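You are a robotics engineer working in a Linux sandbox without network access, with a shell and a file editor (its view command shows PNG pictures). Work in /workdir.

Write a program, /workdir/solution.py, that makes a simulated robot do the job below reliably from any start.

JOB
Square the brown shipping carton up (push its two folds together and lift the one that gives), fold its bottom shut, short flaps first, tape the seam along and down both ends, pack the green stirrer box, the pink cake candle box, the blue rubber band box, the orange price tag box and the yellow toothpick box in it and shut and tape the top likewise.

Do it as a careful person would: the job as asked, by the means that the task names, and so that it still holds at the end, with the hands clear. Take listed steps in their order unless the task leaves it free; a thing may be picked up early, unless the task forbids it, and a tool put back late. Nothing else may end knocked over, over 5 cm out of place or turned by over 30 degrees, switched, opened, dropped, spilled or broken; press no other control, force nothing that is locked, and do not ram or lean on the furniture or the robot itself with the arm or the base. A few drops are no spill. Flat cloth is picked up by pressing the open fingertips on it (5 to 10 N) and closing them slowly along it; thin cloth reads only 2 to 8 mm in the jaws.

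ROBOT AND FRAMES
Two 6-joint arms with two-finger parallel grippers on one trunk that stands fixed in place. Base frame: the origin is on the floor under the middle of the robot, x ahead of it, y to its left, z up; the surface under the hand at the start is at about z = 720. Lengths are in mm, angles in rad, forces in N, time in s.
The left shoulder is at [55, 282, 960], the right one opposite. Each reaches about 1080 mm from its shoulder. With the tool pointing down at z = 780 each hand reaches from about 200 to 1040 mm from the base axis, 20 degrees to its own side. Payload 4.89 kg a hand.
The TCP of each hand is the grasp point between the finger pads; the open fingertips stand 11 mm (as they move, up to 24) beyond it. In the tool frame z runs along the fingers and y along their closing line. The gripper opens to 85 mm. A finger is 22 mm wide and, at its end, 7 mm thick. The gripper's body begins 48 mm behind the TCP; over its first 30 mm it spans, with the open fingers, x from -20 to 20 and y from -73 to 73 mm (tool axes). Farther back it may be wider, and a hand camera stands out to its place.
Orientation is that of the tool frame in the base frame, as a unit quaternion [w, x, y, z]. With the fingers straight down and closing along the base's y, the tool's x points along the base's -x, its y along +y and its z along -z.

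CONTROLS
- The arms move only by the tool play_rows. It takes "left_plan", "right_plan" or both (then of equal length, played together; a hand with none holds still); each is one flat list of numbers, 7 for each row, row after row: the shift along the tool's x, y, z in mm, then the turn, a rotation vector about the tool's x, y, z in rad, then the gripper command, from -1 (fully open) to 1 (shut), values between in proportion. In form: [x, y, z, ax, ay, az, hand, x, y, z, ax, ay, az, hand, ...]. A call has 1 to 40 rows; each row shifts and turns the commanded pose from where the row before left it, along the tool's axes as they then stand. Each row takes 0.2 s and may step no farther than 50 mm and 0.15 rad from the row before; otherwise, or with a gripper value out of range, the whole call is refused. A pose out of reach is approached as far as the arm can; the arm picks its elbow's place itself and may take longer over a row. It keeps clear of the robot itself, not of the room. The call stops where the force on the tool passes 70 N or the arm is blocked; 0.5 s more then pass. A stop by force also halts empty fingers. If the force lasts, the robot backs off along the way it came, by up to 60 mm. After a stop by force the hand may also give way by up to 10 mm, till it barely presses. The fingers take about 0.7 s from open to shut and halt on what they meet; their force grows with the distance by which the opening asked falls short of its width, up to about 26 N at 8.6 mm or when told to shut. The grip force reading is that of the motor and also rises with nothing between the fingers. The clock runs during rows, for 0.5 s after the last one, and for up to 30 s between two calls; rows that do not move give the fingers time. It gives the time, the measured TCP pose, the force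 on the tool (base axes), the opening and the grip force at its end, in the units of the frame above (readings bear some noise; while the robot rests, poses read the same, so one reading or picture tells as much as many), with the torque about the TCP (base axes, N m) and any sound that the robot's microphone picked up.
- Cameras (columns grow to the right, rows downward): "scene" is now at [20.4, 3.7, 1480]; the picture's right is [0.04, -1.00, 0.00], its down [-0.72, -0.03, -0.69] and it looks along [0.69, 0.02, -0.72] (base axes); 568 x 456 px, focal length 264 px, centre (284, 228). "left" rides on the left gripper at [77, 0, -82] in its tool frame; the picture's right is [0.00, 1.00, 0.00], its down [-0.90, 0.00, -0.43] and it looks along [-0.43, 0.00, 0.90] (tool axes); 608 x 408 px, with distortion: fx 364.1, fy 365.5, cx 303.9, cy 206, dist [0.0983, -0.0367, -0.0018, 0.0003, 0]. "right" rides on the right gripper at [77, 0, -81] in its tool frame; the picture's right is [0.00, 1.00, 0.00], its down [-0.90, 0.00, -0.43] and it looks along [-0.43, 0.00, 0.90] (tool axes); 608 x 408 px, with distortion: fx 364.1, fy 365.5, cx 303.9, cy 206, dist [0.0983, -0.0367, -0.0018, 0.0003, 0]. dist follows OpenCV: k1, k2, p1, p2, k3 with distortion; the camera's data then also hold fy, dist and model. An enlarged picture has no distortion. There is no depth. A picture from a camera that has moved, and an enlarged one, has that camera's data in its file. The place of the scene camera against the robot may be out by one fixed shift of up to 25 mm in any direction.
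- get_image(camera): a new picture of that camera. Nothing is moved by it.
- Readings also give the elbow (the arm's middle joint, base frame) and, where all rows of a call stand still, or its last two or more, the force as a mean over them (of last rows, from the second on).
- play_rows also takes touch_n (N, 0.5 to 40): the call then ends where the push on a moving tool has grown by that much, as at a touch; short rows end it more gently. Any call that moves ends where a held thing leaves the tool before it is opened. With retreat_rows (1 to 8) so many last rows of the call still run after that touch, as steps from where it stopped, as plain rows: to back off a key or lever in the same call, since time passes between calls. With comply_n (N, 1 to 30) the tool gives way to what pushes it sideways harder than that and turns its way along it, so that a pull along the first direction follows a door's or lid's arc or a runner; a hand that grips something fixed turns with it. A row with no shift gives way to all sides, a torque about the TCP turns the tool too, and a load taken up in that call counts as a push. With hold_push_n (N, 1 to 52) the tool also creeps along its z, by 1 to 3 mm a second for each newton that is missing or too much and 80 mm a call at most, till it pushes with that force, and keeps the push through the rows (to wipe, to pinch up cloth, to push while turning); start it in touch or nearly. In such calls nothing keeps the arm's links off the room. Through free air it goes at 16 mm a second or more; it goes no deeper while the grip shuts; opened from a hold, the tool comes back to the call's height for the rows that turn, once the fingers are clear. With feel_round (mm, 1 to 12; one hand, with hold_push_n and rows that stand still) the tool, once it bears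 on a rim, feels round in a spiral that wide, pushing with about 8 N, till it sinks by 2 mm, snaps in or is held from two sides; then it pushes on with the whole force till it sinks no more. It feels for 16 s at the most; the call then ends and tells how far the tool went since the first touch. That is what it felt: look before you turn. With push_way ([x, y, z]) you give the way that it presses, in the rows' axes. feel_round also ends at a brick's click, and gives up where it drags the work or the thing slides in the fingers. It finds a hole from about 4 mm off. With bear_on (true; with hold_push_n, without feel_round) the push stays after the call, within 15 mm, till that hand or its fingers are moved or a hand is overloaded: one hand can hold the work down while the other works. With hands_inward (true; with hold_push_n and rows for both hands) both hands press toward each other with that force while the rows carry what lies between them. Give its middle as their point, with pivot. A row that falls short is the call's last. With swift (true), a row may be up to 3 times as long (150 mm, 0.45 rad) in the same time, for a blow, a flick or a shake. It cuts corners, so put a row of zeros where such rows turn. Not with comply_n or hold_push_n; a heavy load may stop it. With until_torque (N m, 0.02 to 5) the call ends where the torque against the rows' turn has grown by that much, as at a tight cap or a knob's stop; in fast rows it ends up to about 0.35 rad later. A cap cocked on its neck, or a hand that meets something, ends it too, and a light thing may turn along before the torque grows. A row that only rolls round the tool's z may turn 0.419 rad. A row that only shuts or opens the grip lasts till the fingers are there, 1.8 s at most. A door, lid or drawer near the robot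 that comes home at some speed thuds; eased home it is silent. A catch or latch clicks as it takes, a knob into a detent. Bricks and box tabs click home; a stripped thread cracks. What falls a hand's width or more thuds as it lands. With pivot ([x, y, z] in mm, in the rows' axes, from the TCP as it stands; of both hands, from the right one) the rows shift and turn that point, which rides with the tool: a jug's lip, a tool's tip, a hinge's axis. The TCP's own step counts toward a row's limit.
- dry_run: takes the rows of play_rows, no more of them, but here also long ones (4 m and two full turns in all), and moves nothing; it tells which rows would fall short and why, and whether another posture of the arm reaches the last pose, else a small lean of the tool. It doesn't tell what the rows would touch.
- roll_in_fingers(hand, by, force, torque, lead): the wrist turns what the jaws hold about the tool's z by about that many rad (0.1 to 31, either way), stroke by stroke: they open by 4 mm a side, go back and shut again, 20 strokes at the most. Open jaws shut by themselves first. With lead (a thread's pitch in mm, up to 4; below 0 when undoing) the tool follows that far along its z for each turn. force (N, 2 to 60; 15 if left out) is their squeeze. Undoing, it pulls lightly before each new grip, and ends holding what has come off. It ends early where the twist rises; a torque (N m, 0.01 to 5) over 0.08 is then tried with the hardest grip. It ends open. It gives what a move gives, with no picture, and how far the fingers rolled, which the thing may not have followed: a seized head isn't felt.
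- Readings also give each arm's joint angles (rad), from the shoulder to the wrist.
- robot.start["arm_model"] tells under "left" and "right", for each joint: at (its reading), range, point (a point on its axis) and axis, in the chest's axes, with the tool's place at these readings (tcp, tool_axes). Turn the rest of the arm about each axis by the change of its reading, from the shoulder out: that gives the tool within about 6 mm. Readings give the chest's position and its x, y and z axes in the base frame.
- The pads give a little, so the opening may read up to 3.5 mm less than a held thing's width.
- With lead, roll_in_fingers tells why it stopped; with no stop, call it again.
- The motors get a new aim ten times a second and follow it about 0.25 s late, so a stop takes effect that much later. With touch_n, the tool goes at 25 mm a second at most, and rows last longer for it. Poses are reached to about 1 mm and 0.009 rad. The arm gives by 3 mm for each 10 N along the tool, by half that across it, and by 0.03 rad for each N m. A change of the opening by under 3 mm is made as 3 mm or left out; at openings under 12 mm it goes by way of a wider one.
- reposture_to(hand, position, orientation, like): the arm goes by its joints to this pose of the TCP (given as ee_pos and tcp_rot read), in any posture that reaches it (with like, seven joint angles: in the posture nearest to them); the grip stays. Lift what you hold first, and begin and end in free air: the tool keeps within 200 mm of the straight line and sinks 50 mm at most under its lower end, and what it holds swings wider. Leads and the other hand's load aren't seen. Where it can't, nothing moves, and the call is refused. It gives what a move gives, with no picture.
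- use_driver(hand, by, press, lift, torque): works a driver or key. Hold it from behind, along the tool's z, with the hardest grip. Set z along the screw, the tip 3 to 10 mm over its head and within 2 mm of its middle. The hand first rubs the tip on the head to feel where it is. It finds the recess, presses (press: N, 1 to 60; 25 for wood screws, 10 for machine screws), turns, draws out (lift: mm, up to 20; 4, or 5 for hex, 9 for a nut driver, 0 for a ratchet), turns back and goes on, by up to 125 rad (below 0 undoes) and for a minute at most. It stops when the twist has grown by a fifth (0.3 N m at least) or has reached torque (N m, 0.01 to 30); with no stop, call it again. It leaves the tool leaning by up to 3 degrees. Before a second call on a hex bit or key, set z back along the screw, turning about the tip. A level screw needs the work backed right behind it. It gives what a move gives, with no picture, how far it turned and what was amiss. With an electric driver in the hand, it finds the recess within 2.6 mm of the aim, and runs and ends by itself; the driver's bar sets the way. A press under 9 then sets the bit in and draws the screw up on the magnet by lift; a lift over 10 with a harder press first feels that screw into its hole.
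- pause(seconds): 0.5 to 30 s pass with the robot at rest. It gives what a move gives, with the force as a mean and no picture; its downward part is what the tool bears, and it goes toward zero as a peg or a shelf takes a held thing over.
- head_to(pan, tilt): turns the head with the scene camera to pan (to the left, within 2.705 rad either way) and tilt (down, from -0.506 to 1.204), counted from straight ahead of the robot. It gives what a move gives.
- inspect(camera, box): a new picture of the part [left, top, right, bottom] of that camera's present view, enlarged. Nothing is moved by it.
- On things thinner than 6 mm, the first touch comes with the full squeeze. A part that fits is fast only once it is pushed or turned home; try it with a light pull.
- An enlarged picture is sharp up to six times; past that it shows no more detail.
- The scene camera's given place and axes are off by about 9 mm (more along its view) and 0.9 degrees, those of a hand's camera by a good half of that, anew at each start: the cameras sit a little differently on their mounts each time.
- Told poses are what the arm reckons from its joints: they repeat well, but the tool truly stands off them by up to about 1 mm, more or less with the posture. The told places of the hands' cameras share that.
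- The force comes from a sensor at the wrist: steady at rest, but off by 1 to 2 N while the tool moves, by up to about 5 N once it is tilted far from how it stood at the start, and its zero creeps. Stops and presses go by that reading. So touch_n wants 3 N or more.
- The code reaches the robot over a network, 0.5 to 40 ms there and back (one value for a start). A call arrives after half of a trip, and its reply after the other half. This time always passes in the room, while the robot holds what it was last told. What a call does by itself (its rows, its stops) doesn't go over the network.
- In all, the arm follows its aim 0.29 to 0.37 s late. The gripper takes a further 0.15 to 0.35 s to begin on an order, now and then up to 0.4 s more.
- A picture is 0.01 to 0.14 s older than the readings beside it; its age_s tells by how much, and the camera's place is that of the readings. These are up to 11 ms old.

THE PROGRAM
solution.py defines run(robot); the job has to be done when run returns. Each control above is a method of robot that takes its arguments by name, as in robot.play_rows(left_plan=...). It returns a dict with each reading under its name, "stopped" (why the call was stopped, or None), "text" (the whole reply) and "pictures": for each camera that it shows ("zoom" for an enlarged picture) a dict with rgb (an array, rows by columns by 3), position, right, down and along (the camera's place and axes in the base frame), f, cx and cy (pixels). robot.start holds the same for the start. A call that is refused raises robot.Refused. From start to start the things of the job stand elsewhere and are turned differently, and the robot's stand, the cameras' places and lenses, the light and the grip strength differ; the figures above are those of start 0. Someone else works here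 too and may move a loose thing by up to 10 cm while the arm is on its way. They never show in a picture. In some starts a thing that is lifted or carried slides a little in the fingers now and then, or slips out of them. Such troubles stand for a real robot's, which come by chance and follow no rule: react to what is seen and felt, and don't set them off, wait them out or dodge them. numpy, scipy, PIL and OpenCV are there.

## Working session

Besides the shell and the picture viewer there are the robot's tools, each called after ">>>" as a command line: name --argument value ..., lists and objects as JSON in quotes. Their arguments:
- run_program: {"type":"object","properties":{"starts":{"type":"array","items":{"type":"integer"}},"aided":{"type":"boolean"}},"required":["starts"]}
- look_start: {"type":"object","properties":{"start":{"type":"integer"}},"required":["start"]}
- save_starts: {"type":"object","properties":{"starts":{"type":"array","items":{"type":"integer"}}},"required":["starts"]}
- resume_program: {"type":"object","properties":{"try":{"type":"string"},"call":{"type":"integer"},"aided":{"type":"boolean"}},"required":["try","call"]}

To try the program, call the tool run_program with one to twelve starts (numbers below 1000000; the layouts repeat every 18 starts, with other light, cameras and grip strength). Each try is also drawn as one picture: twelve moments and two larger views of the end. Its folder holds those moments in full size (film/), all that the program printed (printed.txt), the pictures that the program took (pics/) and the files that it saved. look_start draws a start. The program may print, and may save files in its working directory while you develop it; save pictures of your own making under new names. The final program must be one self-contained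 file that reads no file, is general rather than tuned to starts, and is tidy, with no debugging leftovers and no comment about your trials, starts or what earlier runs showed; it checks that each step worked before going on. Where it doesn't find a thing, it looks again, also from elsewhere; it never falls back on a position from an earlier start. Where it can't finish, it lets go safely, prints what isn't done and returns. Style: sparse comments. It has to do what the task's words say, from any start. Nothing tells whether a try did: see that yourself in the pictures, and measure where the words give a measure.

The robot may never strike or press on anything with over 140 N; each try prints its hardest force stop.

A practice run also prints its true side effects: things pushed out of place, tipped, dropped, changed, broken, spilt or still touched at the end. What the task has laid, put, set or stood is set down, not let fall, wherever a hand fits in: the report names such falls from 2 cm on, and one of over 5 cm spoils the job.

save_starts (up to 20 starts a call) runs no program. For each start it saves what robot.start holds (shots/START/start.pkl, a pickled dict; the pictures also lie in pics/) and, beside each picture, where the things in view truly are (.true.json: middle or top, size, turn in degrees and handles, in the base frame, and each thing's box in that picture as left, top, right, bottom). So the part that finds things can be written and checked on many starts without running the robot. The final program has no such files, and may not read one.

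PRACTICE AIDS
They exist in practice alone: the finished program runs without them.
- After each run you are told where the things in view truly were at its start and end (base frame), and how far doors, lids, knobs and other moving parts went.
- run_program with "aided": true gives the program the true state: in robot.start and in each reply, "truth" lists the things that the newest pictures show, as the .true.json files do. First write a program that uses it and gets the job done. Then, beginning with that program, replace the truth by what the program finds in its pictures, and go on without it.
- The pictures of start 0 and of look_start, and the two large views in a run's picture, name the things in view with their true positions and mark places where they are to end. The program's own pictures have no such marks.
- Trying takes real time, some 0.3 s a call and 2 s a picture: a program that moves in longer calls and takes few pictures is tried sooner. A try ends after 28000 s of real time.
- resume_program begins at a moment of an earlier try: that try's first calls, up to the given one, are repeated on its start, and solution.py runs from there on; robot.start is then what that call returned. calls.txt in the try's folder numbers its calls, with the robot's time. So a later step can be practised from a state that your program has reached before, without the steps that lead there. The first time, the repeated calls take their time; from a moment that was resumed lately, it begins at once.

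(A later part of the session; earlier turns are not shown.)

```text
truly, parts that move: brown shipping carton back bottom flap turns from 90 (shut) to 0 (open) degrees: 0 at the start, 0 to 0 on the way, 0 at the end; brown shipping carton back wall turns from 90 (shut) to 0 (open) degrees: 178 at the start, 178 to 178 on the way, 178 at the end; brown shipping carton front bottom flap turns from 90 (shut) to 0 (open) degrees: 0 at the start, 0 to 0.1 on the way, 0.1 at the end; brown shipping carton left bottom flap turns from 90 (shut) to 0 (open) degrees: 0 at the start, 0 to 0 on the way, 0 at the end; brown shipping carton back top flap turns from 90 (shut) to 0 (open) degrees: 0 at the start, 0 to 0 on the way, 0 at the end; brown shipping carton left wall turns from 90 (shut) to 0 (open) degrees: 2 at the start, 2 to 2 on the way, 2 at the end; brown shipping carton right bottom flap turns from 90 (shut) to 0 (open) degrees: -0 at the start, -0 to -0 on the way, -0 at the end; brown shipping carton left top flap turns from 90 (shut) to 0 (open) degrees: 0 at the start, 0 to 0 on the way, 0 at the end
Stopped: the flat carton could not be slid into place. Not done: square the carton up, stand it bottom up, shut the bottom, tape the bottom, turn it over, pack the goods, shut the top, tape the top.

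start 1464: the program ran to its end; ended at 594 s after 374 calls; force stops 0; side effects: none; picture: runs/040_start1464/film.png
truly, at the start (base frame, mm): brown shipping carton middle [703.0, -7.0, 722.0], turned -96.0 degrees; green stirrer box middle [615.0, 234.0, 747.0], turned 109.0 degrees; brown shipping carton inside top [659.0, -2.0, 793.0], turned -96.0 degrees; pink cake candle box middle [697.0, 256.0, 745.0], turned -86.0 degrees; blue rubber band box middle [747.0, -319.0, 749.0], turned -90.0 degrees; orange price tag box middle [774.0, 188.0, 746.0], turned 87.0 degrees; yellow toothpick box middle [657.0, -324.0, 747.0], turned -84.0 degrees; brown shipping carton back bottom flap middle [601.0, -136.0, 731.0], turned to 0.0 degrees (shut 90.0, open 0.0); brown shipping carton back wall middle [687.0, -146.0, 731.0], turned to 178.0 degrees (shut 90.0, open 0.0); brown shipping carton back top flap middle [773.0, -156.0, 731.0], turned to 0.0 degrees (shut 90.0, open 0.0); short goods board middle [705.0, -321.0, 726.0], turned -87.0 degrees; brown shipping carton front bottom flap middle [617.0, 3.0, 722.0], turned to 0.0 degrees (shut 90.0, open 0.0); long goods board middle [752.0, 211.0, 730.0], turned -86.0 degrees; brown shipping carton left bottom flap middle [625.0, 37.0, 728.0], turned to 0.0 degrees (shut 90.0, open 0.0); brown shipping carton left wall middle [707.0, 28.0, 728.0], turned to 2.0 degrees (shut 90.0, open 0.0); brown shipping carton front top flap middle [789.0, -17.0, 722.0], turned to 0.0 degrees (shut 90.0, open 0.0)
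truly, at the end (base frame, mm): brown shipping carton middle [692.0, 6.0, 772.0], turned -4.0 degrees; brown shipping carton front top flap middle [690.0, -29.0, 823.0], turned to 90.3 degrees (shut 90.0, open 0.0); short goods board middle [705.0, -321.0, 726.0], turned -87.0 degrees; long goods board middle [752.0, 211.0, 730.0], turned -86.0 degrees; brown shipping carton left top flap middle [620.0, -59.0, 819.0], turned to 90.0 degrees (shut 90.0, open 0.0); red tape gun middle [768.0, -490.0, 749.0], turned -6.0 degrees; brown shipping carton right top flap middle [762.0, -72.0, 819.0], turned to 90.0 degrees (shut 90.0, open 0.0); brown shipping carton back top flap middle [691.0, -102.0, 823.0], turned to 90.2 degrees (shut 90.0, open 0.0); rubber ball middle [877.0, 219.0, 754.0], turned -86.0 degrees; brown shipping carton back wall middle [689.0, -137.0, 772.0], turned to 92.7 degrees (shut 90.0, open 0.0); brown shipping carton left wall middle [584.0, -58.0, 772.0], turned to 87.3 degrees (shut 90.0, open 0.0); brown shipping carton right wall middle [797.0, -73.0, 772.0], turned to 87.3 degrees (shut 90.0, open 0.0); brown shipping carton left bottom flap middle [620.0, -59.0, 725.0], turned to 89.7 degrees (shut 90.0, open 0.0); brown shipping carton back bottom flap middle [691.0, -102.0, 722.0], turned to 90.0 degrees (shut 90.0, open 0.0); shipping carton leaflet middle [996.0, -116.0, 853.0], turned -85.0 degrees
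truly, parts that move: brown shipping carton back bottom flap turns from 90 (shut) to 0 (open) degrees: 0 at the start, 0 to 90.4 on the way, 90 at the end; brown shipping carton back wall turns from 90 (shut) to 0 (open) degrees: 178 at the start, 45.6 to 178 on the way, 92.7 at the end; brown shipping carton back top flap turns from 90 (shut) to 0 (open) degrees: 0 at the start, -96.8 to 90.4 on the way, 90.2 at the end; brown shipping carton front bottom flap turns from 90 (shut) to 0 (open) degrees: 0 at the start, 0 to 90.3 on the way, 90 at the end; brown shipping carton left bottom flap turns from 90 (shut) to 0 (open) degrees: 0 at the start, 0 to 91.8 on the way, 89.7 at the end; brown shipping carton left wall turns from 90 (shut) to 0 (open) degrees: 2 at the start, 2 to 134.4 on the way, 87.3 at the end; brown shipping carton front top flap turns from 90 (shut) to 0 (open) degrees: 0 at the start, -96.7 to 90.3 on the way, 90.3 at the end; brown shipping carton right bottom flap turns from 90 (shut) to 0 (open) degrees: -0 at the start, -0 to 92.1 on the way, 89.7 at the end
The carton is packed, shut and taped.

start 1486: the program ran to its end; ended at 619 s after 389 calls; force stops 0; side effects: none; picture: runs/040_start1486/film.png
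truly, at the start (base frame, mm): brown shipping carton middle [731.0, 14.0, 722.0], turned -99.0 degrees; green stirrer box middle [626.0, 227.0, 747.0], turned -93.0 degrees; brown shipping carton inside top [687.0, 21.0, 793.0], turned -99.0 degrees; pink cake candle box middle [711.0, 225.0, 745.0], turned -87.0 degrees; blue rubber band box middle [735.0, -312.0, 749.0], turned -92.0 degrees; orange price tag box middle [793.0, 223.0, 746.0], turned -94.0 degrees; yellow toothpick box middle [645.0, -313.0, 747.0], turned -86.0 degrees; short goods board middle [693.0, -313.0, 726.0], turned -89.0 degrees; red tape gun middle [766.0, -489.0, 749.0], turned 12.0 degrees; long goods board middle [751.0, 224.0, 730.0], turned -91.0 degrees; brown shipping carton right wall middle [703.0, -159.0, 724.0], turned to 2.0 degrees (shut 90.0, open 0.0); brown shipping carton right top flap middle [785.0, -172.0, 724.0], turned to -0.0 degrees (shut 90.0, open 0.0); brown shipping carton back wall middle [709.0, -124.0, 731.0], turned to 178.0 degrees (shut 90.0, open 0.0); brown shipping carton right bottom flap middle [622.0, -146.0, 724.0], turned to -0.0 degrees (shut 90.0, open 0.0); brown shipping carton back top flap middle [794.0, -138.0, 731.0], turned to 0.0 degrees (shut 90.0, open 0.0); brown shipping carton back bottom flap middle [624.0, -111.0, 731.0], turned to 0.0 degrees (shut 90.0, open 0.0)
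truly, at the end (base frame, mm): brown shipping carton middle [693.0, 18.0, 772.0], turned -4.0 degrees; brown shipping carton front top flap middle [690.0, -17.0, 823.0], turned to 90.3 degrees (shut 90.0, open 0.0); long goods board middle [751.0, 224.0, 730.0], turned -91.0 degrees; short goods board middle [693.0, -313.0, 726.0], turned -89.0 degrees; brown shipping carton left top flap middle [620.0, -47.0, 819.0], turned to 90.0 degrees (shut 90.0, open 0.0); red tape gun middle [772.0, -503.0, 749.0], turned -4.0 degrees; brown shipping carton right top flap middle [762.0, -60.0, 819.0], turned to 90.0 degrees (shut 90.0, open 0.0); brown shipping carton back top flap middle [692.0, -90.0, 823.0], turned to 90.2 degrees (shut 90.0, open 0.0); rubber ball middle [876.0, 221.0, 754.0], turned -91.0 degrees; brown shipping carton left wall middle [585.0, -46.0, 772.0], turned to 87.3 degrees (shut 90.0, open 0.0); brown shipping carton right wall middle [798.0, -61.0, 772.0], turned to 87.3 degrees (shut 90.0, open 0.0); brown shipping carton left bottom flap middle [620.0, -47.0, 725.0], turned to 89.7 degrees (shut 90.0, open 0.0); brown shipping carton back wall middle [689.0, -125.0, 772.0], turned to 92.7 degrees (shut 90.0, open 0.0); brown shipping carton back bottom flap middle [692.0, -90.0, 722.0], turned to 90.0 degrees (shut 90.0, open 0.0)
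truly, parts that move: brown shipping carton right wall turns from 90 (shut) to 0 (open) degrees: 2 at the start, 2 to 134.8 on the way, 87.3 at the end; brown shipping carton right top flap turns from 90 (shut) to 0 (open) degrees: -0 at the start, -0 to 90.4 on the way, 90 at the end; brown shipping carton back wall turns from 90 (shut) to 0 (open) degrees: 178 at the start, 45.2 to 178 on the way, 92.7 at the end; brown shipping carton right bottom flap turns from 90 (shut) to 0 (open) degrees: -0 at the start, -0 to 91.4 on the way, 89.7 at the end; brown shipping carton back top flap turns from 90 (shut) to 0 (open) degrees: 0 at the start, -94.2 to 90.3 on the way, 90.2 at the end; brown shipping carton back bottom flap turns from 90 (shut) to 0 (open) degrees: 0 at the start, 0 to 90.4 on the way, 90 at the end; brown shipping carton left bottom flap turns from 90 (shut) to 0 (open) degrees: 0 at the start, 0 to 92.6 on the way, 89.7 at the end; brown shipping carton left wall turns from 90 (shut) to 0 (open) degrees: 2 at the start, 2 to 134.8 on the way, 87.3 at the end
The carton is packed, shut and taped.

start 1507: the program ran to its end; ended at 613 s after 403 calls; force stops 0; side effects: none; picture: runs/040_start1507/film.png
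truly, at the start (base frame, mm): brown shipping carton middle [792.0, 17.0, 722.0], turned -99.0 degrees; green stirrer box middle [725.0, 222.0, 747.0], turned -92.0 degrees; brown shipping carton inside top [748.0, 24.0, 793.0], turned -99.0 degrees; pink cake candle box middle [810.0, 222.0, 745.0], turned -86.0 degrees; blue rubber band box middle [840.0, -330.0, 749.0], turned -95.0 degrees; orange price tag box middle [897.0, 265.0, 746.0], turned -80.0 degrees; yellow toothpick box middle [750.0, -327.0, 747.0], turned -89.0 degrees; brown shipping carton right bottom flap middle [682.0, -142.0, 724.0], turned to -0.0 degrees (shut 90.0, open 0.0); brown shipping carton back bottom flap middle [684.0, -107.0, 731.0], turned to 0.0 degrees (shut 90.0, open 0.0); brown shipping carton back wall middle [769.0, -121.0, 731.0], turned to 178.0 degrees (shut 90.0, open 0.0); short goods board middle [798.0, -329.0, 726.0], turned -92.0 degrees; brown shipping carton back top flap middle [854.0, -135.0, 731.0], turned to 0.0 degrees (shut 90.0, open 0.0); long goods board middle [850.0, 222.0, 730.0], turned -90.0 degrees; brown shipping carton front bottom flap middle [706.0, 31.0, 722.0], turned to 0.0 degrees (shut 90.0, open 0.0); brown shipping carton left bottom flap middle [716.0, 65.0, 728.0], turned to 0.0 degrees (shut 90.0, open 0.0); rubber ball middle [975.0, 222.0, 754.0], turned -90.0 degrees
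truly, at the end (base frame, mm): brown shipping carton middle [753.0, 10.0, 772.0], turned -3.0 degrees; brown shipping carton front top flap middle [751.0, -26.0, 823.0], turned to 90.3 degrees (shut 90.0, open 0.0); short goods board middle [798.0, -329.0, 726.0], turned -92.0 degrees; brown shipping carton left top flap middle [681.0, -56.0, 819.0], turned to 90.0 degrees (shut 90.0, open 0.0); long goods board middle [850.0, 222.0, 730.0], turned -90.0 degrees; red tape gun middle [855.0, -496.0, 749.0], turned -7.0 degrees; brown shipping carton right top flap middle [823.0, -68.0, 819.0], turned to 90.0 degrees (shut 90.0, open 0.0); brown shipping carton back top flap middle [753.0, -98.0, 823.0], turned to 90.2 degrees (shut 90.0, open 0.0); brown shipping carton front bottom flap middle [751.0, -26.0, 722.0], turned to 90.0 degrees (shut 90.0, open 0.0); brown shipping carton left wall middle [645.0, -55.0, 772.0], turned to 87.3 degrees (shut 90.0, open 0.0); brown shipping carton right wall middle [858.0, -68.0, 772.0], turned to 87.3 degrees (shut 90.0, open 0.0); brown shipping carton back wall middle [751.0, -134.0, 772.0], turned to 92.7 degrees (shut 90.0, open 0.0); rubber ball middle [975.0, 222.0, 754.0], turned -90.0 degrees; brown shipping carton left bottom flap middle [681.0, -56.0, 725.0], turned to 89.7 degrees (shut 90.0, open 0.0); brown shipping carton back bottom flap middle [753.0, -98.0, 722.0], turned to 90.0 degrees (shut 90.0, open 0.0)
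truly, parts that move: brown shipping carton right bottom flap turns from 90 (shut) to 0 (open) degrees: -0 at the start, -0 to 91.2 on the way, 89.7 at the end; brown shipping carton back bottom flap turns from 90 (shut) to 0 (open) degrees: 0 at the start, 0 to 90.4 on the way, 90 at the end; brown shipping carton back wall turns from 90 (shut) to 0 (open) degrees: 178 at the start, 45 to 178 on the way, 92.7 at the end; brown shipping carton back top flap turns from 90 (shut) to 0 (open) degrees: 0 at the start, -94.5 to 90.3 on the way, 90.2 at the end; brown shipping carton front bottom flap turns from 90 (shut) to 0 (open) degrees: 0 at the start, 0 to 90.3 on the way, 90 at the end; brown shipping carton left bottom flap turns from 90 (shut) to 0 (open) degrees: 0 at the start, 0 to 91.3 on the way, 89.7 at the end; brown shipping carton left wall turns from 90 (shut) to 0 (open) degrees: 2 at the start, 2 to 135 on the way, 87.3 at the end; brown shipping carton left top flap turns from 90 (shut) to 0 (open) degrees: 0 at the start, 0 to 90 on the way, 90 at the end
The carton is packed, shut and taped.

start 1527: the program ran to its end; ended at 58 s after 50 calls; force stops 0; side effects: none; picture: runs/040_start1527/film.png
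truly, at the start (base frame, mm): brown shipping carton middle [762.0, -97.0, 722.0], turned -96.0 degrees; green stirrer box middle [609.0, 152.0, 747.0], turned -104.0 degrees; brown shipping carton inside top [718.0, -93.0, 793.0], turned -96.0 degrees; pink cake candle box middle [707.0, 113.0, 745.0], turned -88.0 degrees; blue rubber band box middle [745.0, -402.0, 749.0], turned -95.0 degrees; orange price tag box middle [789.0, 110.0, 746.0], turned -95.0 degrees; yellow toothpick box middle [655.0, -398.0, 747.0], turned -89.0 degrees; short goods board middle [703.0, -401.0, 726.0], turned -92.0 degrees; brown shipping carton right bottom flap middle [663.0, -263.0, 724.0], turned to -0.0 degrees (shut 90.0, open 0.0); brown shipping carton back bottom flap middle [662.0, -228.0, 731.0], turned to 0.0 degrees (shut 90.0, open 0.0); brown shipping carton back wall middle [748.0, -237.0, 731.0], turned to 178.0 degrees (shut 90.0, open 0.0); long goods board middle [747.0, 112.0, 730.0], turned -92.0 degrees; brown shipping carton back top flap middle [834.0, -245.0, 731.0], turned to 0.0 degrees (shut 90.0, open 0.0); red tape gun middle [760.0, -573.0, 749.0], turned 10.0 degrees; rubber ball middle [872.0, 107.0, 754.0], turned -92.0 degrees; brown shipping carton front bottom flap middle [677.0, -89.0, 722.0], turned to 0.0 degrees (shut 90.0, open 0.0)
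truly, at the end (base frame, mm): brown shipping carton middle [631.0, -91.0, 722.0], turned -90.0 degrees; green stirrer box middle [609.0, 152.0, 747.0], turned -104.0 degrees; brown shipping carton inside top [586.0, -91.0, 793.0], turned -90.0 degrees; pink cake candle box middle [707.0, 113.0, 745.0], turned -88.0 degrees; blue rubber band box middle [745.0, -402.0, 749.0], turned -95.0 degrees; orange price tag box middle [789.0, 110.0, 746.0], turned -95.0 degrees; yellow toothpick box middle [655.0, -398.0, 747.0], turned -89.0 degrees; brown shipping carton left wall middle [631.0, -56.0, 728.0], turned to 2.0 degrees (shut 90.0, open 0.0); brown shipping carton back wall middle [630.0, -231.0, 731.0], turned to 178.0 degrees (shut 90.0, open 0.0); brown shipping carton left bottom flap middle [549.0, -56.0, 728.0], turned to 0.0 degrees (shut 90.0, open 0.0); brown shipping carton left top flap middle [713.0, -56.0, 728.0], turned to 0.0 degrees (shut 90.0, open 0.0); brown shipping carton back bottom flap middle [544.0, -231.0, 731.0], turned to 0.0 degrees (shut 90.0, open 0.0); brown shipping carton front bottom flap middle [545.0, -91.0, 722.0], turned to 0.1 degrees (shut 90.0, open 0.0); brown shipping carton front top flap middle [717.0, -91.0, 722.0], turned to 0.0 degrees (shut 90.0, open 0.0); brown shipping carton back top flap middle [717.0, -231.0, 731.0], turned to 0.0 degrees (shut 90.0, open 0.0); brown shipping carton right bottom flap middle [548.0, -266.0, 724.0], turned to -0.0 degrees (shut 90.0, open 0.0)
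truly, parts that move: brown shipping carton right bottom flap turns from 90 (shut) to 0 (open) degrees: -0 at the start, -0 to -0 on the way, -0 at the end; brown shipping carton back bottom flap turns from 90 (shut) to 0 (open) degrees: 0 at the start, 0 to 0 on the way, 0 at the end; brown shipping carton back wall turns from 90 (shut) to 0 (open) degrees: 178 at the start, 178 to 178 on the way, 178 at the end; brown shipping carton back top flap turns from 90 (shut) to 0 (open) degrees: 0 at the start, 0 to 0 on the way, 0 at the end; brown shipping carton front bottom flap turns from 90 (shut) to 0 (open) degrees: 0 at the start, 0 to 0.1 on the way, 0.1 at the end; brown shipping carton left bottom flap turns from 90 (shut) to 0 (open) degrees: 0 at the start, 0 to 0 on the way, 0 at the end; brown shipping carton left wall turns from 90 (shut) to 0 (open) degrees: 2 at the start, 2 to 2 on the way, 2 at the end; brown shipping carton right wall turns from 90 (shut) to 0 (open) degrees: 2 at the start, 2 to 2 on the way, 2 at the end
Stopped: the carton did not stand up. Not done: square the carton up, stand it bottom up, shut the bottom, tape the bottom, turn it over, pack the goods, shut the top, tape the top.

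start 1547: the program ran to its end; ended at 614 s after 372 calls; force stops 0; side effects: none; picture: runs/040_start1547/film.png
truly, at the start (base frame, mm): brown shipping carton middle [769.0, -8.0, 722.0], turned -84.0 degrees; green stirrer box middle [673.0, 216.0, 747.0], turned -90.0 degrees; brown shipping carton inside top [725.0, -12.0, 793.0], turned -84.0 degrees; pink cake candle box middle [758.0, 218.0, 745.0], turned -84.0 degrees; blue rubber band box middle [805.0, -317.0, 749.0], turned -92.0 degrees; orange price tag box middle [840.0, 221.0, 746.0], turned -91.0 degrees; yellow toothpick box middle [715.0, -319.0, 747.0], turned -86.0 degrees; short goods board middle [763.0, -318.0, 726.0], turned -89.0 degrees; brown shipping carton right bottom flap middle [706.0, -190.0, 724.0], turned to -0.0 degrees (shut 90.0, open 0.0); red tape gun middle [808.0, -483.0, 749.0], turned 11.0 degrees; long goods board middle [798.0, 220.0, 730.0], turned -88.0 degrees; brown shipping carton back bottom flap middle [698.0, -156.0, 731.0], turned to 0.0 degrees (shut 90.0, open 0.0); brown shipping carton right wall middle [788.0, -182.0, 724.0], turned to 2.0 degrees (shut 90.0, open 0.0); brown shipping carton back wall middle [784.0, -147.0, 731.0], turned to 178.0 degrees (shut 90.0, open 0.0); rubber ball middle [923.0, 224.0, 754.0], turned -88.0 degrees; brown shipping carton right top flap middle [870.0, -173.0, 724.0], turned to -0.0 degrees (shut 90.0, open 0.0)
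truly, at the end (base frame, mm): brown shipping carton middle [707.0, 14.0, 772.0], turned -3.0 degrees; green stirrer box middle [756.0, -58.0, 742.0], turned -93.0 degrees; brown shipping carton front top flap middle [706.0, -22.0, 823.0], turned to 90.3 degrees (shut 90.0, open 0.0); short goods board middle [765.0, -318.0, 726.0], turned -89.0 degrees; long goods board middle [798.0, 220.0, 730.0], turned -88.0 degrees; brown shipping carton left top flap middle [636.0, -52.0, 819.0], turned to 90.0 degrees (shut 90.0, open 0.0); red tape gun middle [814.0, -497.0, 749.0], turned -5.0 degrees; brown shipping carton right top flap middle [778.0, -63.0, 819.0], turned to 90.0 degrees (shut 90.0, open 0.0); brown shipping carton back top flap middle [708.0, -94.0, 823.0], turned to 90.2 degrees (shut 90.0, open 0.0); brown shipping carton front bottom flap middle [706.0, -22.0, 722.0], turned to 90.0 degrees (shut 90.0, open 0.0); brown shipping carton left wall middle [600.0, -52.0, 772.0], turned to 87.3 degrees (shut 90.0, open 0.0); brown shipping carton right wall middle [814.0, -63.0, 772.0], turned to 87.3 degrees (shut 90.0, open 0.0); rubber ball middle [923.0, 224.0, 754.0], turned -88.0 degrees; brown shipping carton back wall middle [706.0, -130.0, 772.0], turned to 92.7 degrees (shut 90.0, open 0.0); brown shipping carton left bottom flap middle [636.0, -53.0, 725.0], turned to 89.7 degrees (shut 90.0, open 0.0); brown shipping carton back bottom flap middle [708.0, -94.0, 722.0], turned to 90.0 degrees (shut 90.0, open 0.0)
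truly, parts that move: brown shipping carton right bottom flap turns from 90 (shut) to 0 (open) degrees: -0 at the start, -0 to 93 on the way, 89.7 at the end; brown shipping carton back bottom flap turns from 90 (shut) to 0 (open) degrees: 0 at the start, 0 to 90.4 on the way, 90 at the end; brown shipping carton right wall turns from 90 (shut) to 0 (open) degrees: 2 at the start, 2 to 134.7 on the way, 87.3 at the end; brown shipping carton back wall turns from 90 (shut) to 0 (open) degrees: 178 at the start, 45.3 to 178 on the way, 92.7 at the end; brown shipping carton right top flap turns from 90 (shut) to 0 (open) degrees: -0 at the start, -0 to 90.9 on the way, 90 at the end; brown shipping carton left wall turns from 90 (shut) to 0 (open) degrees: 2 at the start, 2 to 134.7 on the way, 87.3 at the end; brown shipping carton left bottom flap turns from 90 (shut) to 0 (open) degrees: 0 at the start, 0 to 92.5 on the way, 89.7 at the end; brown shipping carton left top flap turns from 90 (shut) to 0 (open) degrees: 0 at the start, 0 to 90 on the way, 90 at the end
The carton is packed, shut and taped.

start 1549: the program ran to its end; ended at 608 s after 380 calls; force stops 0; side effects: none; picture: runs/040_start1549/film.png
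truly, at the start (base frame, mm): brown shipping carton middle [808.0, -48.0, 722.0], turned -91.0 degrees; green stirrer box middle [722.0, 189.0, 747.0], turned -95.0 degrees; brown shipping carton inside top [764.0, -47.0, 793.0], turned -91.0 degrees; pink cake candle box middle [807.0, 184.0, 745.0], turned -89.0 degrees; blue rubber band box middle [836.0, -373.0, 749.0], turned -100.0 degrees; orange price tag box middle [950.0, 115.0, 746.0], turned 2.0 degrees; yellow toothpick box middle [747.0, -362.0, 747.0], turned -94.0 degrees; short goods board middle [795.0, -368.0, 726.0], turned -97.0 degrees; red tape gun middle [843.0, -517.0, 749.0], turned 3.0 degrees; brown shipping carton right bottom flap middle [723.0, -222.0, 724.0], turned to -0.0 degrees (shut 90.0, open 0.0); brown shipping carton back bottom flap middle [719.0, -186.0, 731.0], turned to 0.0 degrees (shut 90.0, open 0.0); brown shipping carton right wall middle [805.0, -223.0, 724.0], turned to 2.0 degrees (shut 90.0, open 0.0); brown shipping carton back wall middle [806.0, -188.0, 731.0], turned to 178.0 degrees (shut 90.0, open 0.0); brown shipping carton right top flap middle [887.0, -225.0, 724.0], turned to -0.0 degrees (shut 90.0, open 0.0); brown shipping carton back top flap middle [892.0, -190.0, 731.0], turned to 0.0 degrees (shut 90.0, open 0.0); brown shipping carton left bottom flap middle [727.0, -11.0, 728.0], turned to 0.0 degrees (shut 90.0, open 0.0)
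truly, at the end (base frame, mm): brown shipping carton middle [755.0, -33.0, 772.0], turned -5.0 degrees; brown shipping carton front top flap middle [752.0, -69.0, 823.0], turned to 90.3 degrees (shut 90.0, open 0.0); short goods board middle [795.0, -368.0, 726.0], turned -97.0 degrees; brown shipping carton left top flap middle [682.0, -98.0, 819.0], turned to 89.9 degrees (shut 90.0, open 0.0); long goods board middle [846.0, 181.0, 730.0], turned -93.0 degrees; red tape gun middle [849.0, -529.0, 749.0], turned -7.0 degrees; brown shipping carton right top flap middle [823.0, -112.0, 819.0], turned to 90.0 degrees (shut 90.0, open 0.0); brown shipping carton back top flap middle [753.0, -141.0, 823.0], turned to 90.2 degrees (shut 90.0, open 0.0); brown shipping carton front bottom flap middle [752.0, -69.0, 722.0], turned to 90.0 degrees (shut 90.0, open 0.0); brown shipping carton left wall middle [646.0, -96.0, 772.0], turned to 87.3 degrees (shut 90.0, open 0.0); brown shipping carton back wall middle [750.0, -177.0, 772.0], turned to 92.7 degrees (shut 90.0, open 0.0); brown shipping carton right wall middle [859.0, -114.0, 772.0], turned to 87.3 degrees (shut 90.0, open 0.0); rubber ball middle [971.0, 174.0, 754.0], turned -93.0 degrees; brown shipping carton back bottom flap middle [753.0, -141.0, 722.0], turned to 90.0 degrees (shut 90.0, open 0.0); shipping carton leaflet middle [1162.0, -248.0, 853.0], turned -86.0 degrees
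truly, parts that move: brown shipping carton right bottom flap turns from 90 (shut) to 0 (open) degrees: -0 at the start, -0 to 91.4 on the way, 89.7 at the end; brown shipping carton back bottom flap turns from 90 (shut) to 0 (open) degrees: 0 at the start, 0 to 90.4 on the way, 90 at the end; brown shipping carton right wall turns from 90 (shut) to 0 (open) degrees: 2 at the start, 2 to 134.3 on the way, 87.3 at the end; brown shipping carton back wall turns from 90 (shut) to 0 (open) degrees: 178 at the start, 45.7 to 178 on the way, 92.7 at the end; brown shipping carton right top flap turns from 90 (shut) to 0 (open) degrees: -0 at the start, -0 to 90 on the way, 90 at the end; brown shipping carton back top flap turns from 90 (shut) to 0 (open) degrees: 0 at the start, -93 to 90.3 on the way, 90.2 at the end; brown shipping carton left bottom flap turns from 90 (shut) to 0 (open) degrees: 0 at the start, 0 to 91.8 on the way, 89.7 at the end; brown shipping carton left wall turns from 90 (shut) to 0 (open) degrees: 2 at the start, 2 to 134.3 on the way, 87.3 at the end
The carton is packed, shut and taped.

start 1578: the program ran to its end; ended at 618 s after 390 calls; force stops 0; side effects: none; picture: runs/040_start1578/film.png
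truly, at the start (base frame, mm): brown shipping carton middle [795.0, 8.0, 722.0], turned -72.0 degrees; green stirrer box middle [708.0, 220.0, 747.0], turned 69.0 degrees; brown shipping carton inside top [752.0, -5.0, 793.0], turned -72.0 degrees; pink cake candle box middle [810.0, 222.0, 745.0], turned -86.0 degrees; blue rubber band box middle [845.0, -316.0, 749.0], turned -91.0 degrees; orange price tag box middle [898.0, 199.0, 746.0], turned 126.0 degrees; yellow toothpick box middle [755.0, -320.0, 747.0], turned -85.0 degrees; short goods board middle [803.0, -318.0, 726.0], turned -88.0 degrees; brown shipping carton right bottom flap middle [769.0, -184.0, 724.0], turned to -0.0 degrees (shut 90.0, open 0.0); brown shipping carton back bottom flap middle [755.0, -151.0, 731.0], turned to 0.0 degrees (shut 90.0, open 0.0); red tape gun middle [884.0, -485.0, 749.0], turned 14.0 degrees; long goods board middle [850.0, 222.0, 730.0], turned -90.0 degrees; brown shipping carton right wall middle [848.0, -159.0, 724.0], turned to 2.0 degrees (shut 90.0, open 0.0); brown shipping carton back wall middle [837.0, -125.0, 731.0], turned to 178.0 degrees (shut 90.0, open 0.0); brown shipping carton left bottom flap middle [706.0, 17.0, 728.0], turned to 0.0 degrees (shut 90.0, open 0.0); brown shipping carton left wall middle [784.0, 42.0, 728.0], turned to 2.0 degrees (shut 90.0, open 0.0)
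truly, at the end (base frame, mm): brown shipping carton middle [753.0, 14.0, 772.0], turned -4.0 degrees; green stirrer box middle [800.0, -60.0, 742.0], turned 86.0 degrees; brown shipping carton front top flap middle [751.0, -21.0, 823.0], turned to 90.3 degrees (shut 90.0, open 0.0); short goods board middle [803.0, -318.0, 726.0], turned -88.0 degrees; brown shipping carton left top flap middle [680.0, -51.0, 819.0], turned to 90.0 degrees (shut 90.0, open 0.0); long goods board middle [850.0, 222.0, 730.0], turned -90.0 degrees; red tape gun middle [892.0, -499.0, 749.0], turned -2.0 degrees; brown shipping carton right top flap middle [822.0, -64.0, 819.0], turned to 90.0 degrees (shut 90.0, open 0.0); brown shipping carton back top flap middle [752.0, -94.0, 823.0], turned to 90.2 degrees (shut 90.0, open 0.0); brown shipping carton front bottom flap middle [751.0, -21.0, 722.0], turned to 90.0 degrees (shut 90.0, open 0.0); brown shipping carton left wall middle [645.0, -50.0, 772.0], turned to 87.3 degrees (shut 90.0, open 0.0); brown shipping carton right wall middle [858.0, -65.0, 772.0], turned to 87.3 degrees (shut 90.0, open 0.0); rubber ball middle [975.0, 222.0, 754.0], turned -90.0 degrees; brown shipping carton left bottom flap middle [680.0, -51.0, 725.0], turned to 89.7 degrees (shut 90.0, open 0.0); brown shipping carton back wall middle [749.0, -129.0, 772.0], turned to 92.7 degrees (shut 90.0, open 0.0); brown shipping carton back bottom flap middle [752.0, -94.0, 722.0], turned to 90.0 degrees (shut 90.0, open 0.0)
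truly, parts that move: brown shipping carton right bottom flap turns from 90 (shut) to 0 (open) degrees: -0 at the start, -0 to 90.8 on the way, 89.7 at the end; brown shipping carton back bottom flap turns from 90 (shut) to 0 (open) degrees: 0 at the start, 0 to 90.3 on the way, 90 at the end; brown shipping carton right wall turns from 90 (shut) to 0 (open) degrees: 2 at the start, 2 to 134.4 on the way, 87.3 at the end; brown shipping carton back wall turns from 90 (shut) to 0 (open) degrees: 178 at the start, 45.6 to 178 on the way, 92.7 at the end; brown shipping carton left bottom flap turns from 90 (shut) to 0 (open) degrees: 0 at the start, 0 to 91.5 on the way, 89.7 at the end; brown shipping carton left wall turns from 90 (shut) to 0 (open) degrees: 2 at the start, 2 to 134.4 on the way, 87.3 at the end; brown shipping carton left top flap turns from 90 (shut) to 0 (open) degrees: 0 at the start, 0 to 90 on the way, 90 at the end; brown shipping carton front bottom flap turns from 90 (shut) to 0 (open) degrees: 0 at the start, 0 to 90.3 on the way, 90 at the end
The carton is packed, shut and taped.

start 1595: the program ran to its end; ended at 611 s after 377 calls; force stops 0; side effects: none; picture: runs/040_start1595/film.png
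truly, at the start (base frame, mm): brown shipping carton middle [780.0, 2.0, 722.0], turned -90.0 degrees; green stirrer box middle [672.0, 233.0, 747.0], turned -99.0 degrees; brown shipping carton inside top [735.0, 2.0, 793.0], turned -90.0 degrees; pink cake candle box middle [756.0, 223.0, 745.0], turned -93.0 degrees; blue rubber band box middle [810.0, -313.0, 749.0], turned -100.0 degrees; orange price tag box middle [861.0, 296.0, 744.0], turned -93.0 degrees; yellow toothpick box middle [721.0, -302.0, 747.0], turned -94.0 degrees; long goods board middle [796.0, 218.0, 730.0], turned -97.0 degrees; rubber ball middle [920.0, 204.0, 754.0], turned -97.0 degrees; brown shipping carton right bottom flap middle [698.0, -173.0, 724.0], turned to -0.0 degrees (shut 90.0, open 0.0); brown shipping carton back bottom flap middle [694.0, -138.0, 731.0], turned to 0.0 degrees (shut 90.0, open 0.0); short goods board middle [768.0, -308.0, 726.0], turned -97.0 degrees; brown shipping carton back wall middle [780.0, -138.0, 731.0], turned to 178.0 degrees (shut 90.0, open 0.0); brown shipping carton left bottom flap middle [698.0, 37.0, 728.0], turned to 0.0 degrees (shut 90.0, open 0.0); brown shipping carton left wall middle [780.0, 37.0, 728.0], turned to 2.0 degrees (shut 90.0, open 0.0); brown shipping carton left top flap middle [862.0, 37.0, 728.0], turned to 0.0 degrees (shut 90.0, open 0.0)
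truly, at the end (base frame, mm): brown shipping carton middle [709.0, 17.0, 772.0], turned -4.0 degrees; brown shipping carton front top flap middle [707.0, -19.0, 823.0], turned to 90.3 degrees (shut 90.0, open 0.0); short goods board middle [768.0, -308.0, 726.0], turned -97.0 degrees; long goods board middle [796.0, 218.0, 730.0], turned -97.0 degrees; brown shipping carton left top flap middle [637.0, -49.0, 819.0], turned to 90.0 degrees (shut 90.0, open 0.0); red tape gun middle [823.0, -494.0, 749.0], turned -5.0 degrees; brown shipping carton right top flap middle [779.0, -61.0, 819.0], turned to 90.0 degrees (shut 90.0, open 0.0); brown shipping carton back top flap middle [709.0, -91.0, 823.0], turned to 90.2 degrees (shut 90.0, open 0.0); brown shipping carton front bottom flap middle [707.0, -19.0, 722.0], turned to 90.0 degrees (shut 90.0, open 0.0); brown shipping carton left wall middle [601.0, -49.0, 772.0], turned to 87.3 degrees (shut 90.0, open 0.0); rubber ball middle [920.0, 204.0, 754.0], turned -97.0 degrees; brown shipping carton right wall middle [815.0, -62.0, 772.0], turned to 87.3 degrees (shut 90.0, open 0.0); brown shipping carton back wall middle [707.0, -127.0, 772.0], turned to 92.7 degrees (shut 90.0, open 0.0); brown shipping carton back bottom flap middle [709.0, -91.0, 722.0], turned to 90.0 degrees (shut 90.0, open 0.0)
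truly, parts that move: brown shipping carton right bottom flap turns from 90 (shut) to 0 (open) degrees: -0 at the start, -0 to 91.2 on the way, 89.7 at the end; brown shipping carton back bottom flap turns from 90 (shut) to 0 (open) degrees: 0 at the start, 0 to 90.4 on the way, 90 at the end; brown shipping carton back wall turns from 90 (shut) to 0 (open) degrees: 178 at the start, 45.8 to 178 on the way, 92.7 at the end; brown shipping carton left bottom flap turns from 90 (shut) to 0 (open) degrees: 0 at the start, 0 to 93.7 on the way, 89.7 at the end; brown shipping carton left wall turns from 90 (shut) to 0 (open) degrees: 2 at the start, 2 to 134.2 on the way, 87.3 at the end; brown shipping carton left top flap turns from 90 (shut) to 0 (open) degrees: 0 at the start, 0 to 90 on the way, 90 at the end; brown shipping carton front bottom flap turns from 90 (shut) to 0 (open) degrees: 0 at the start, 0 to 90.3 on the way, 90 at the end; brown shipping carton back top flap turns from 90 (shut) to 0 (open) degrees: 0 at the start, -95.2 to 90.3 on the way, 90.2 at the end
The carton is packed, shut and taped.

start 1605: the program ran to its end; ended at 696 s after 435 calls; force stops 0; side effects: none; picture: runs/040_start1605/film.png
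truly, at the start (base frame, mm): brown shipping carton middle [736.0, 7.0, 722.0], turned -92.0 degrees; green stirrer box middle [618.0, 225.0, 747.0], turned -96.0 degrees; brown shipping carton inside top [691.0, 8.0, 793.0], turned -92.0 degrees; pink cake candle box middle [702.0, 219.0, 745.0], turned -90.0 degrees; blue rubber band box middle [711.0, -306.0, 749.0], turned -87.0 degrees; orange price tag box middle [809.0, 297.0, 744.0], turned -56.0 degrees; yellow toothpick box middle [622.0, -316.0, 747.0], turned -81.0 degrees; brown shipping carton back bottom flap middle [645.0, -131.0, 731.0], turned to 0.0 degrees (shut 90.0, open 0.0); long goods board middle [742.0, 217.0, 730.0], turned -94.0 degrees; short goods board middle [670.0, -311.0, 726.0], turned -84.0 degrees; brown shipping carton back wall middle [731.0, -133.0, 731.0], turned to 178.0 degrees (shut 90.0, open 0.0); rubber ball middle [867.0, 208.0, 754.0], turned -94.0 degrees; brown shipping carton back top flap middle [818.0, -136.0, 731.0], turned to 0.0 degrees (shut 90.0, open 0.0); brown shipping carton front bottom flap middle [649.0, 9.0, 722.0], turned to 0.0 degrees (shut 90.0, open 0.0); brown shipping carton left bottom flap middle [654.0, 44.0, 728.0], turned to 0.0 degrees (shut 90.0, open 0.0); brown shipping carton left wall middle [737.0, 42.0, 728.0], turned to 2.0 degrees (shut 90.0, open 0.0)
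truly, at the end (base frame, mm): brown shipping carton middle [707.0, 14.0, 772.0], turned -4.0 degrees; green stirrer box middle [756.0, -60.0, 742.0], turned -93.0 degrees; brown shipping carton front top flap middle [704.0, -22.0, 823.0], turned to 90.3 degrees (shut 90.0, open 0.0); long goods board middle [742.0, 217.0, 730.0], turned -94.0 degrees; short goods board middle [669.0, -311.0, 726.0], turned -84.0 degrees; brown shipping carton left top flap middle [634.0, -52.0, 819.0], turned to 89.9 degrees (shut 90.0, open 0.0); red tape gun middle [760.0, -491.0, 749.0], turned -6.0 degrees; brown shipping carton right top flap middle [776.0, -64.0, 819.0], turned to 89.9 degrees (shut 90.0, open 0.0); rubber ball middle [867.0, 208.0, 754.0], turned -94.0 degrees; brown shipping carton back top flap middle [706.0, -94.0, 823.0], turned to 90.2 degrees (shut 90.0, open 0.0); brown shipping carton left wall middle [599.0, -52.0, 772.0], turned to 87.3 degrees (shut 90.0, open 0.0); brown shipping carton back wall middle [704.0, -130.0, 772.0], turned to 92.7 degrees (shut 90.0, open 0.0); brown shipping carton right wall middle [812.0, -65.0, 772.0], turned to 87.3 degrees (shut 90.0, open 0.0); brown shipping carton left bottom flap middle [634.0, -52.0, 725.0], turned to 89.7 degrees (shut 90.0, open 0.0); brown shipping carton back bottom flap middle [706.0, -94.0, 722.0], turned to 90.0 degrees (shut 90.0, open 0.0); shipping carton leaflet middle [1063.0, -200.0, 853.0], turned -97.0 degrees
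truly, parts that move: brown shipping carton back bottom flap turns from 90 (shut) to 0 (open) degrees: 0 at the start, 0 to 90.4 on the way, 90 at the end; brown shipping carton back wall turns from 90 (shut) to 0 (open) degrees: 178 at the start, 45.6 to 178 on the way, 92.7 at the end; brown shipping carton back top flap turns from 90 (shut) to 0 (open) degrees: 0 at the start, -97 to 90.3 on the way, 90.2 at the end; brown shipping carton front bottom flap turns from 90 (shut) to 0 (open) degrees: 0 at the start, 0 to 90.3 on the way, 90 at the end; brown shipping carton left bottom flap turns from 90 (shut) to 0 (open) degrees: 0 at the start, 0 to 92 on the way, 89.7 at the end; brown shipping carton left wall turns from 90 (shut) to 0 (open) degrees: 2 at the start, 2 to 134.4 on the way, 87.3 at the end; brown shipping carton right bottom flap turns from 90 (shut) to 0 (open) degrees: -0 at the start, -0 to 91.3 on the way, 89.7 at the end; brown shipping carton right wall turns from 90 (shut) to 0 (open) degrees: 2 at the start, 2 to 134.4 on the way, 87.3 at the end
The carton is packed, shut and taped.
```

```bash
cd /workdir; ls dev runs | head -120; wc -l dev/*.py solution.py
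```

```text
dev:
TR.pkl
base.py
build.py
cam.py
check.py
core.py
devlog.py
draw.py
ds.py
e.py
e_flaps.py
e_flip.py
e_sq.py
eyes.py
fake.py
job.py
kin.py
l.sh
last.sh
main.py
margins.py
mont.py
off.py
old
pic.py
rec.py
sight.py
sub.py
tall.py
tc.py
tcal.py
things.py
truth.py
tt.py
vt.py
x1.py
x2.py
x3.py
x4.py
x5.py

runs:
002_start0
003_start0
004_start0
005_start0
006_start0
007_start0
008_start0
009_start0
010_start0
010_start18
011_start0
011_start13
012_start0
013_start13
014_start0
015_start0
016_start0
016_start4
017_start0
017_start4
018_start0
018_start4
019_start0
019_start4
020_start0
021_start0
022_start0
023_start0
024_start0
024_start15
024_start9
025_start0
025_start15
025_start4
026_start0
026_start15
026_start4
027_start0
027_start15
027_start4
028_start0
028_start1
028_start12
028_start3
028_start4
028_start9
029_start110
029_start130
029_start149
029_start168
029_start187
029_start206
029_start226
029_start245
029_start264
029_start283
029_start302
029_start321
030_start130
031_start264
032_start130
032_start149
032_start187
032_start302
032_start321
032_start340
032_start359
032_start360
032_start379
032_start399
032_start423
032_start443
033_start456
033_start476
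033_start496
033_start516
033_start535
    72 dev/base.py
     6 dev/build.py
    32 dev/cam.py
    47 dev/check.py
   173 dev/core.py
    45 dev/devlog.py
     8 dev/draw.py
    23 dev/ds.py
    37 dev/e.py
   122 dev/e_flaps.py
    95 dev/e_flip.py
    63 dev/e_sq.py
   256 dev/eyes.py
    66 dev/fake.py
   760 dev/job.py
    36 dev/kin.py
    37 dev/main.py
    11 dev/margins.py
    12 dev/mont.py
     5 dev/off.py
     8 dev/pic.py
    10 dev/rec.py
   211 dev/sight.py
     2 dev/sub.py
    21 dev/tall.py
     7 dev/tc.py
    24 dev/tcal.py
    80 dev/things.py
    64 dev/truth.py
    21 dev/tt.py
    21 dev/vt.py
    23 dev/x1.py
     8 dev/x2.py
    41 dev/x3.py
    10 dev/x4.py
     9 dev/x5.py
  1436 solution.py
  3902 total
```

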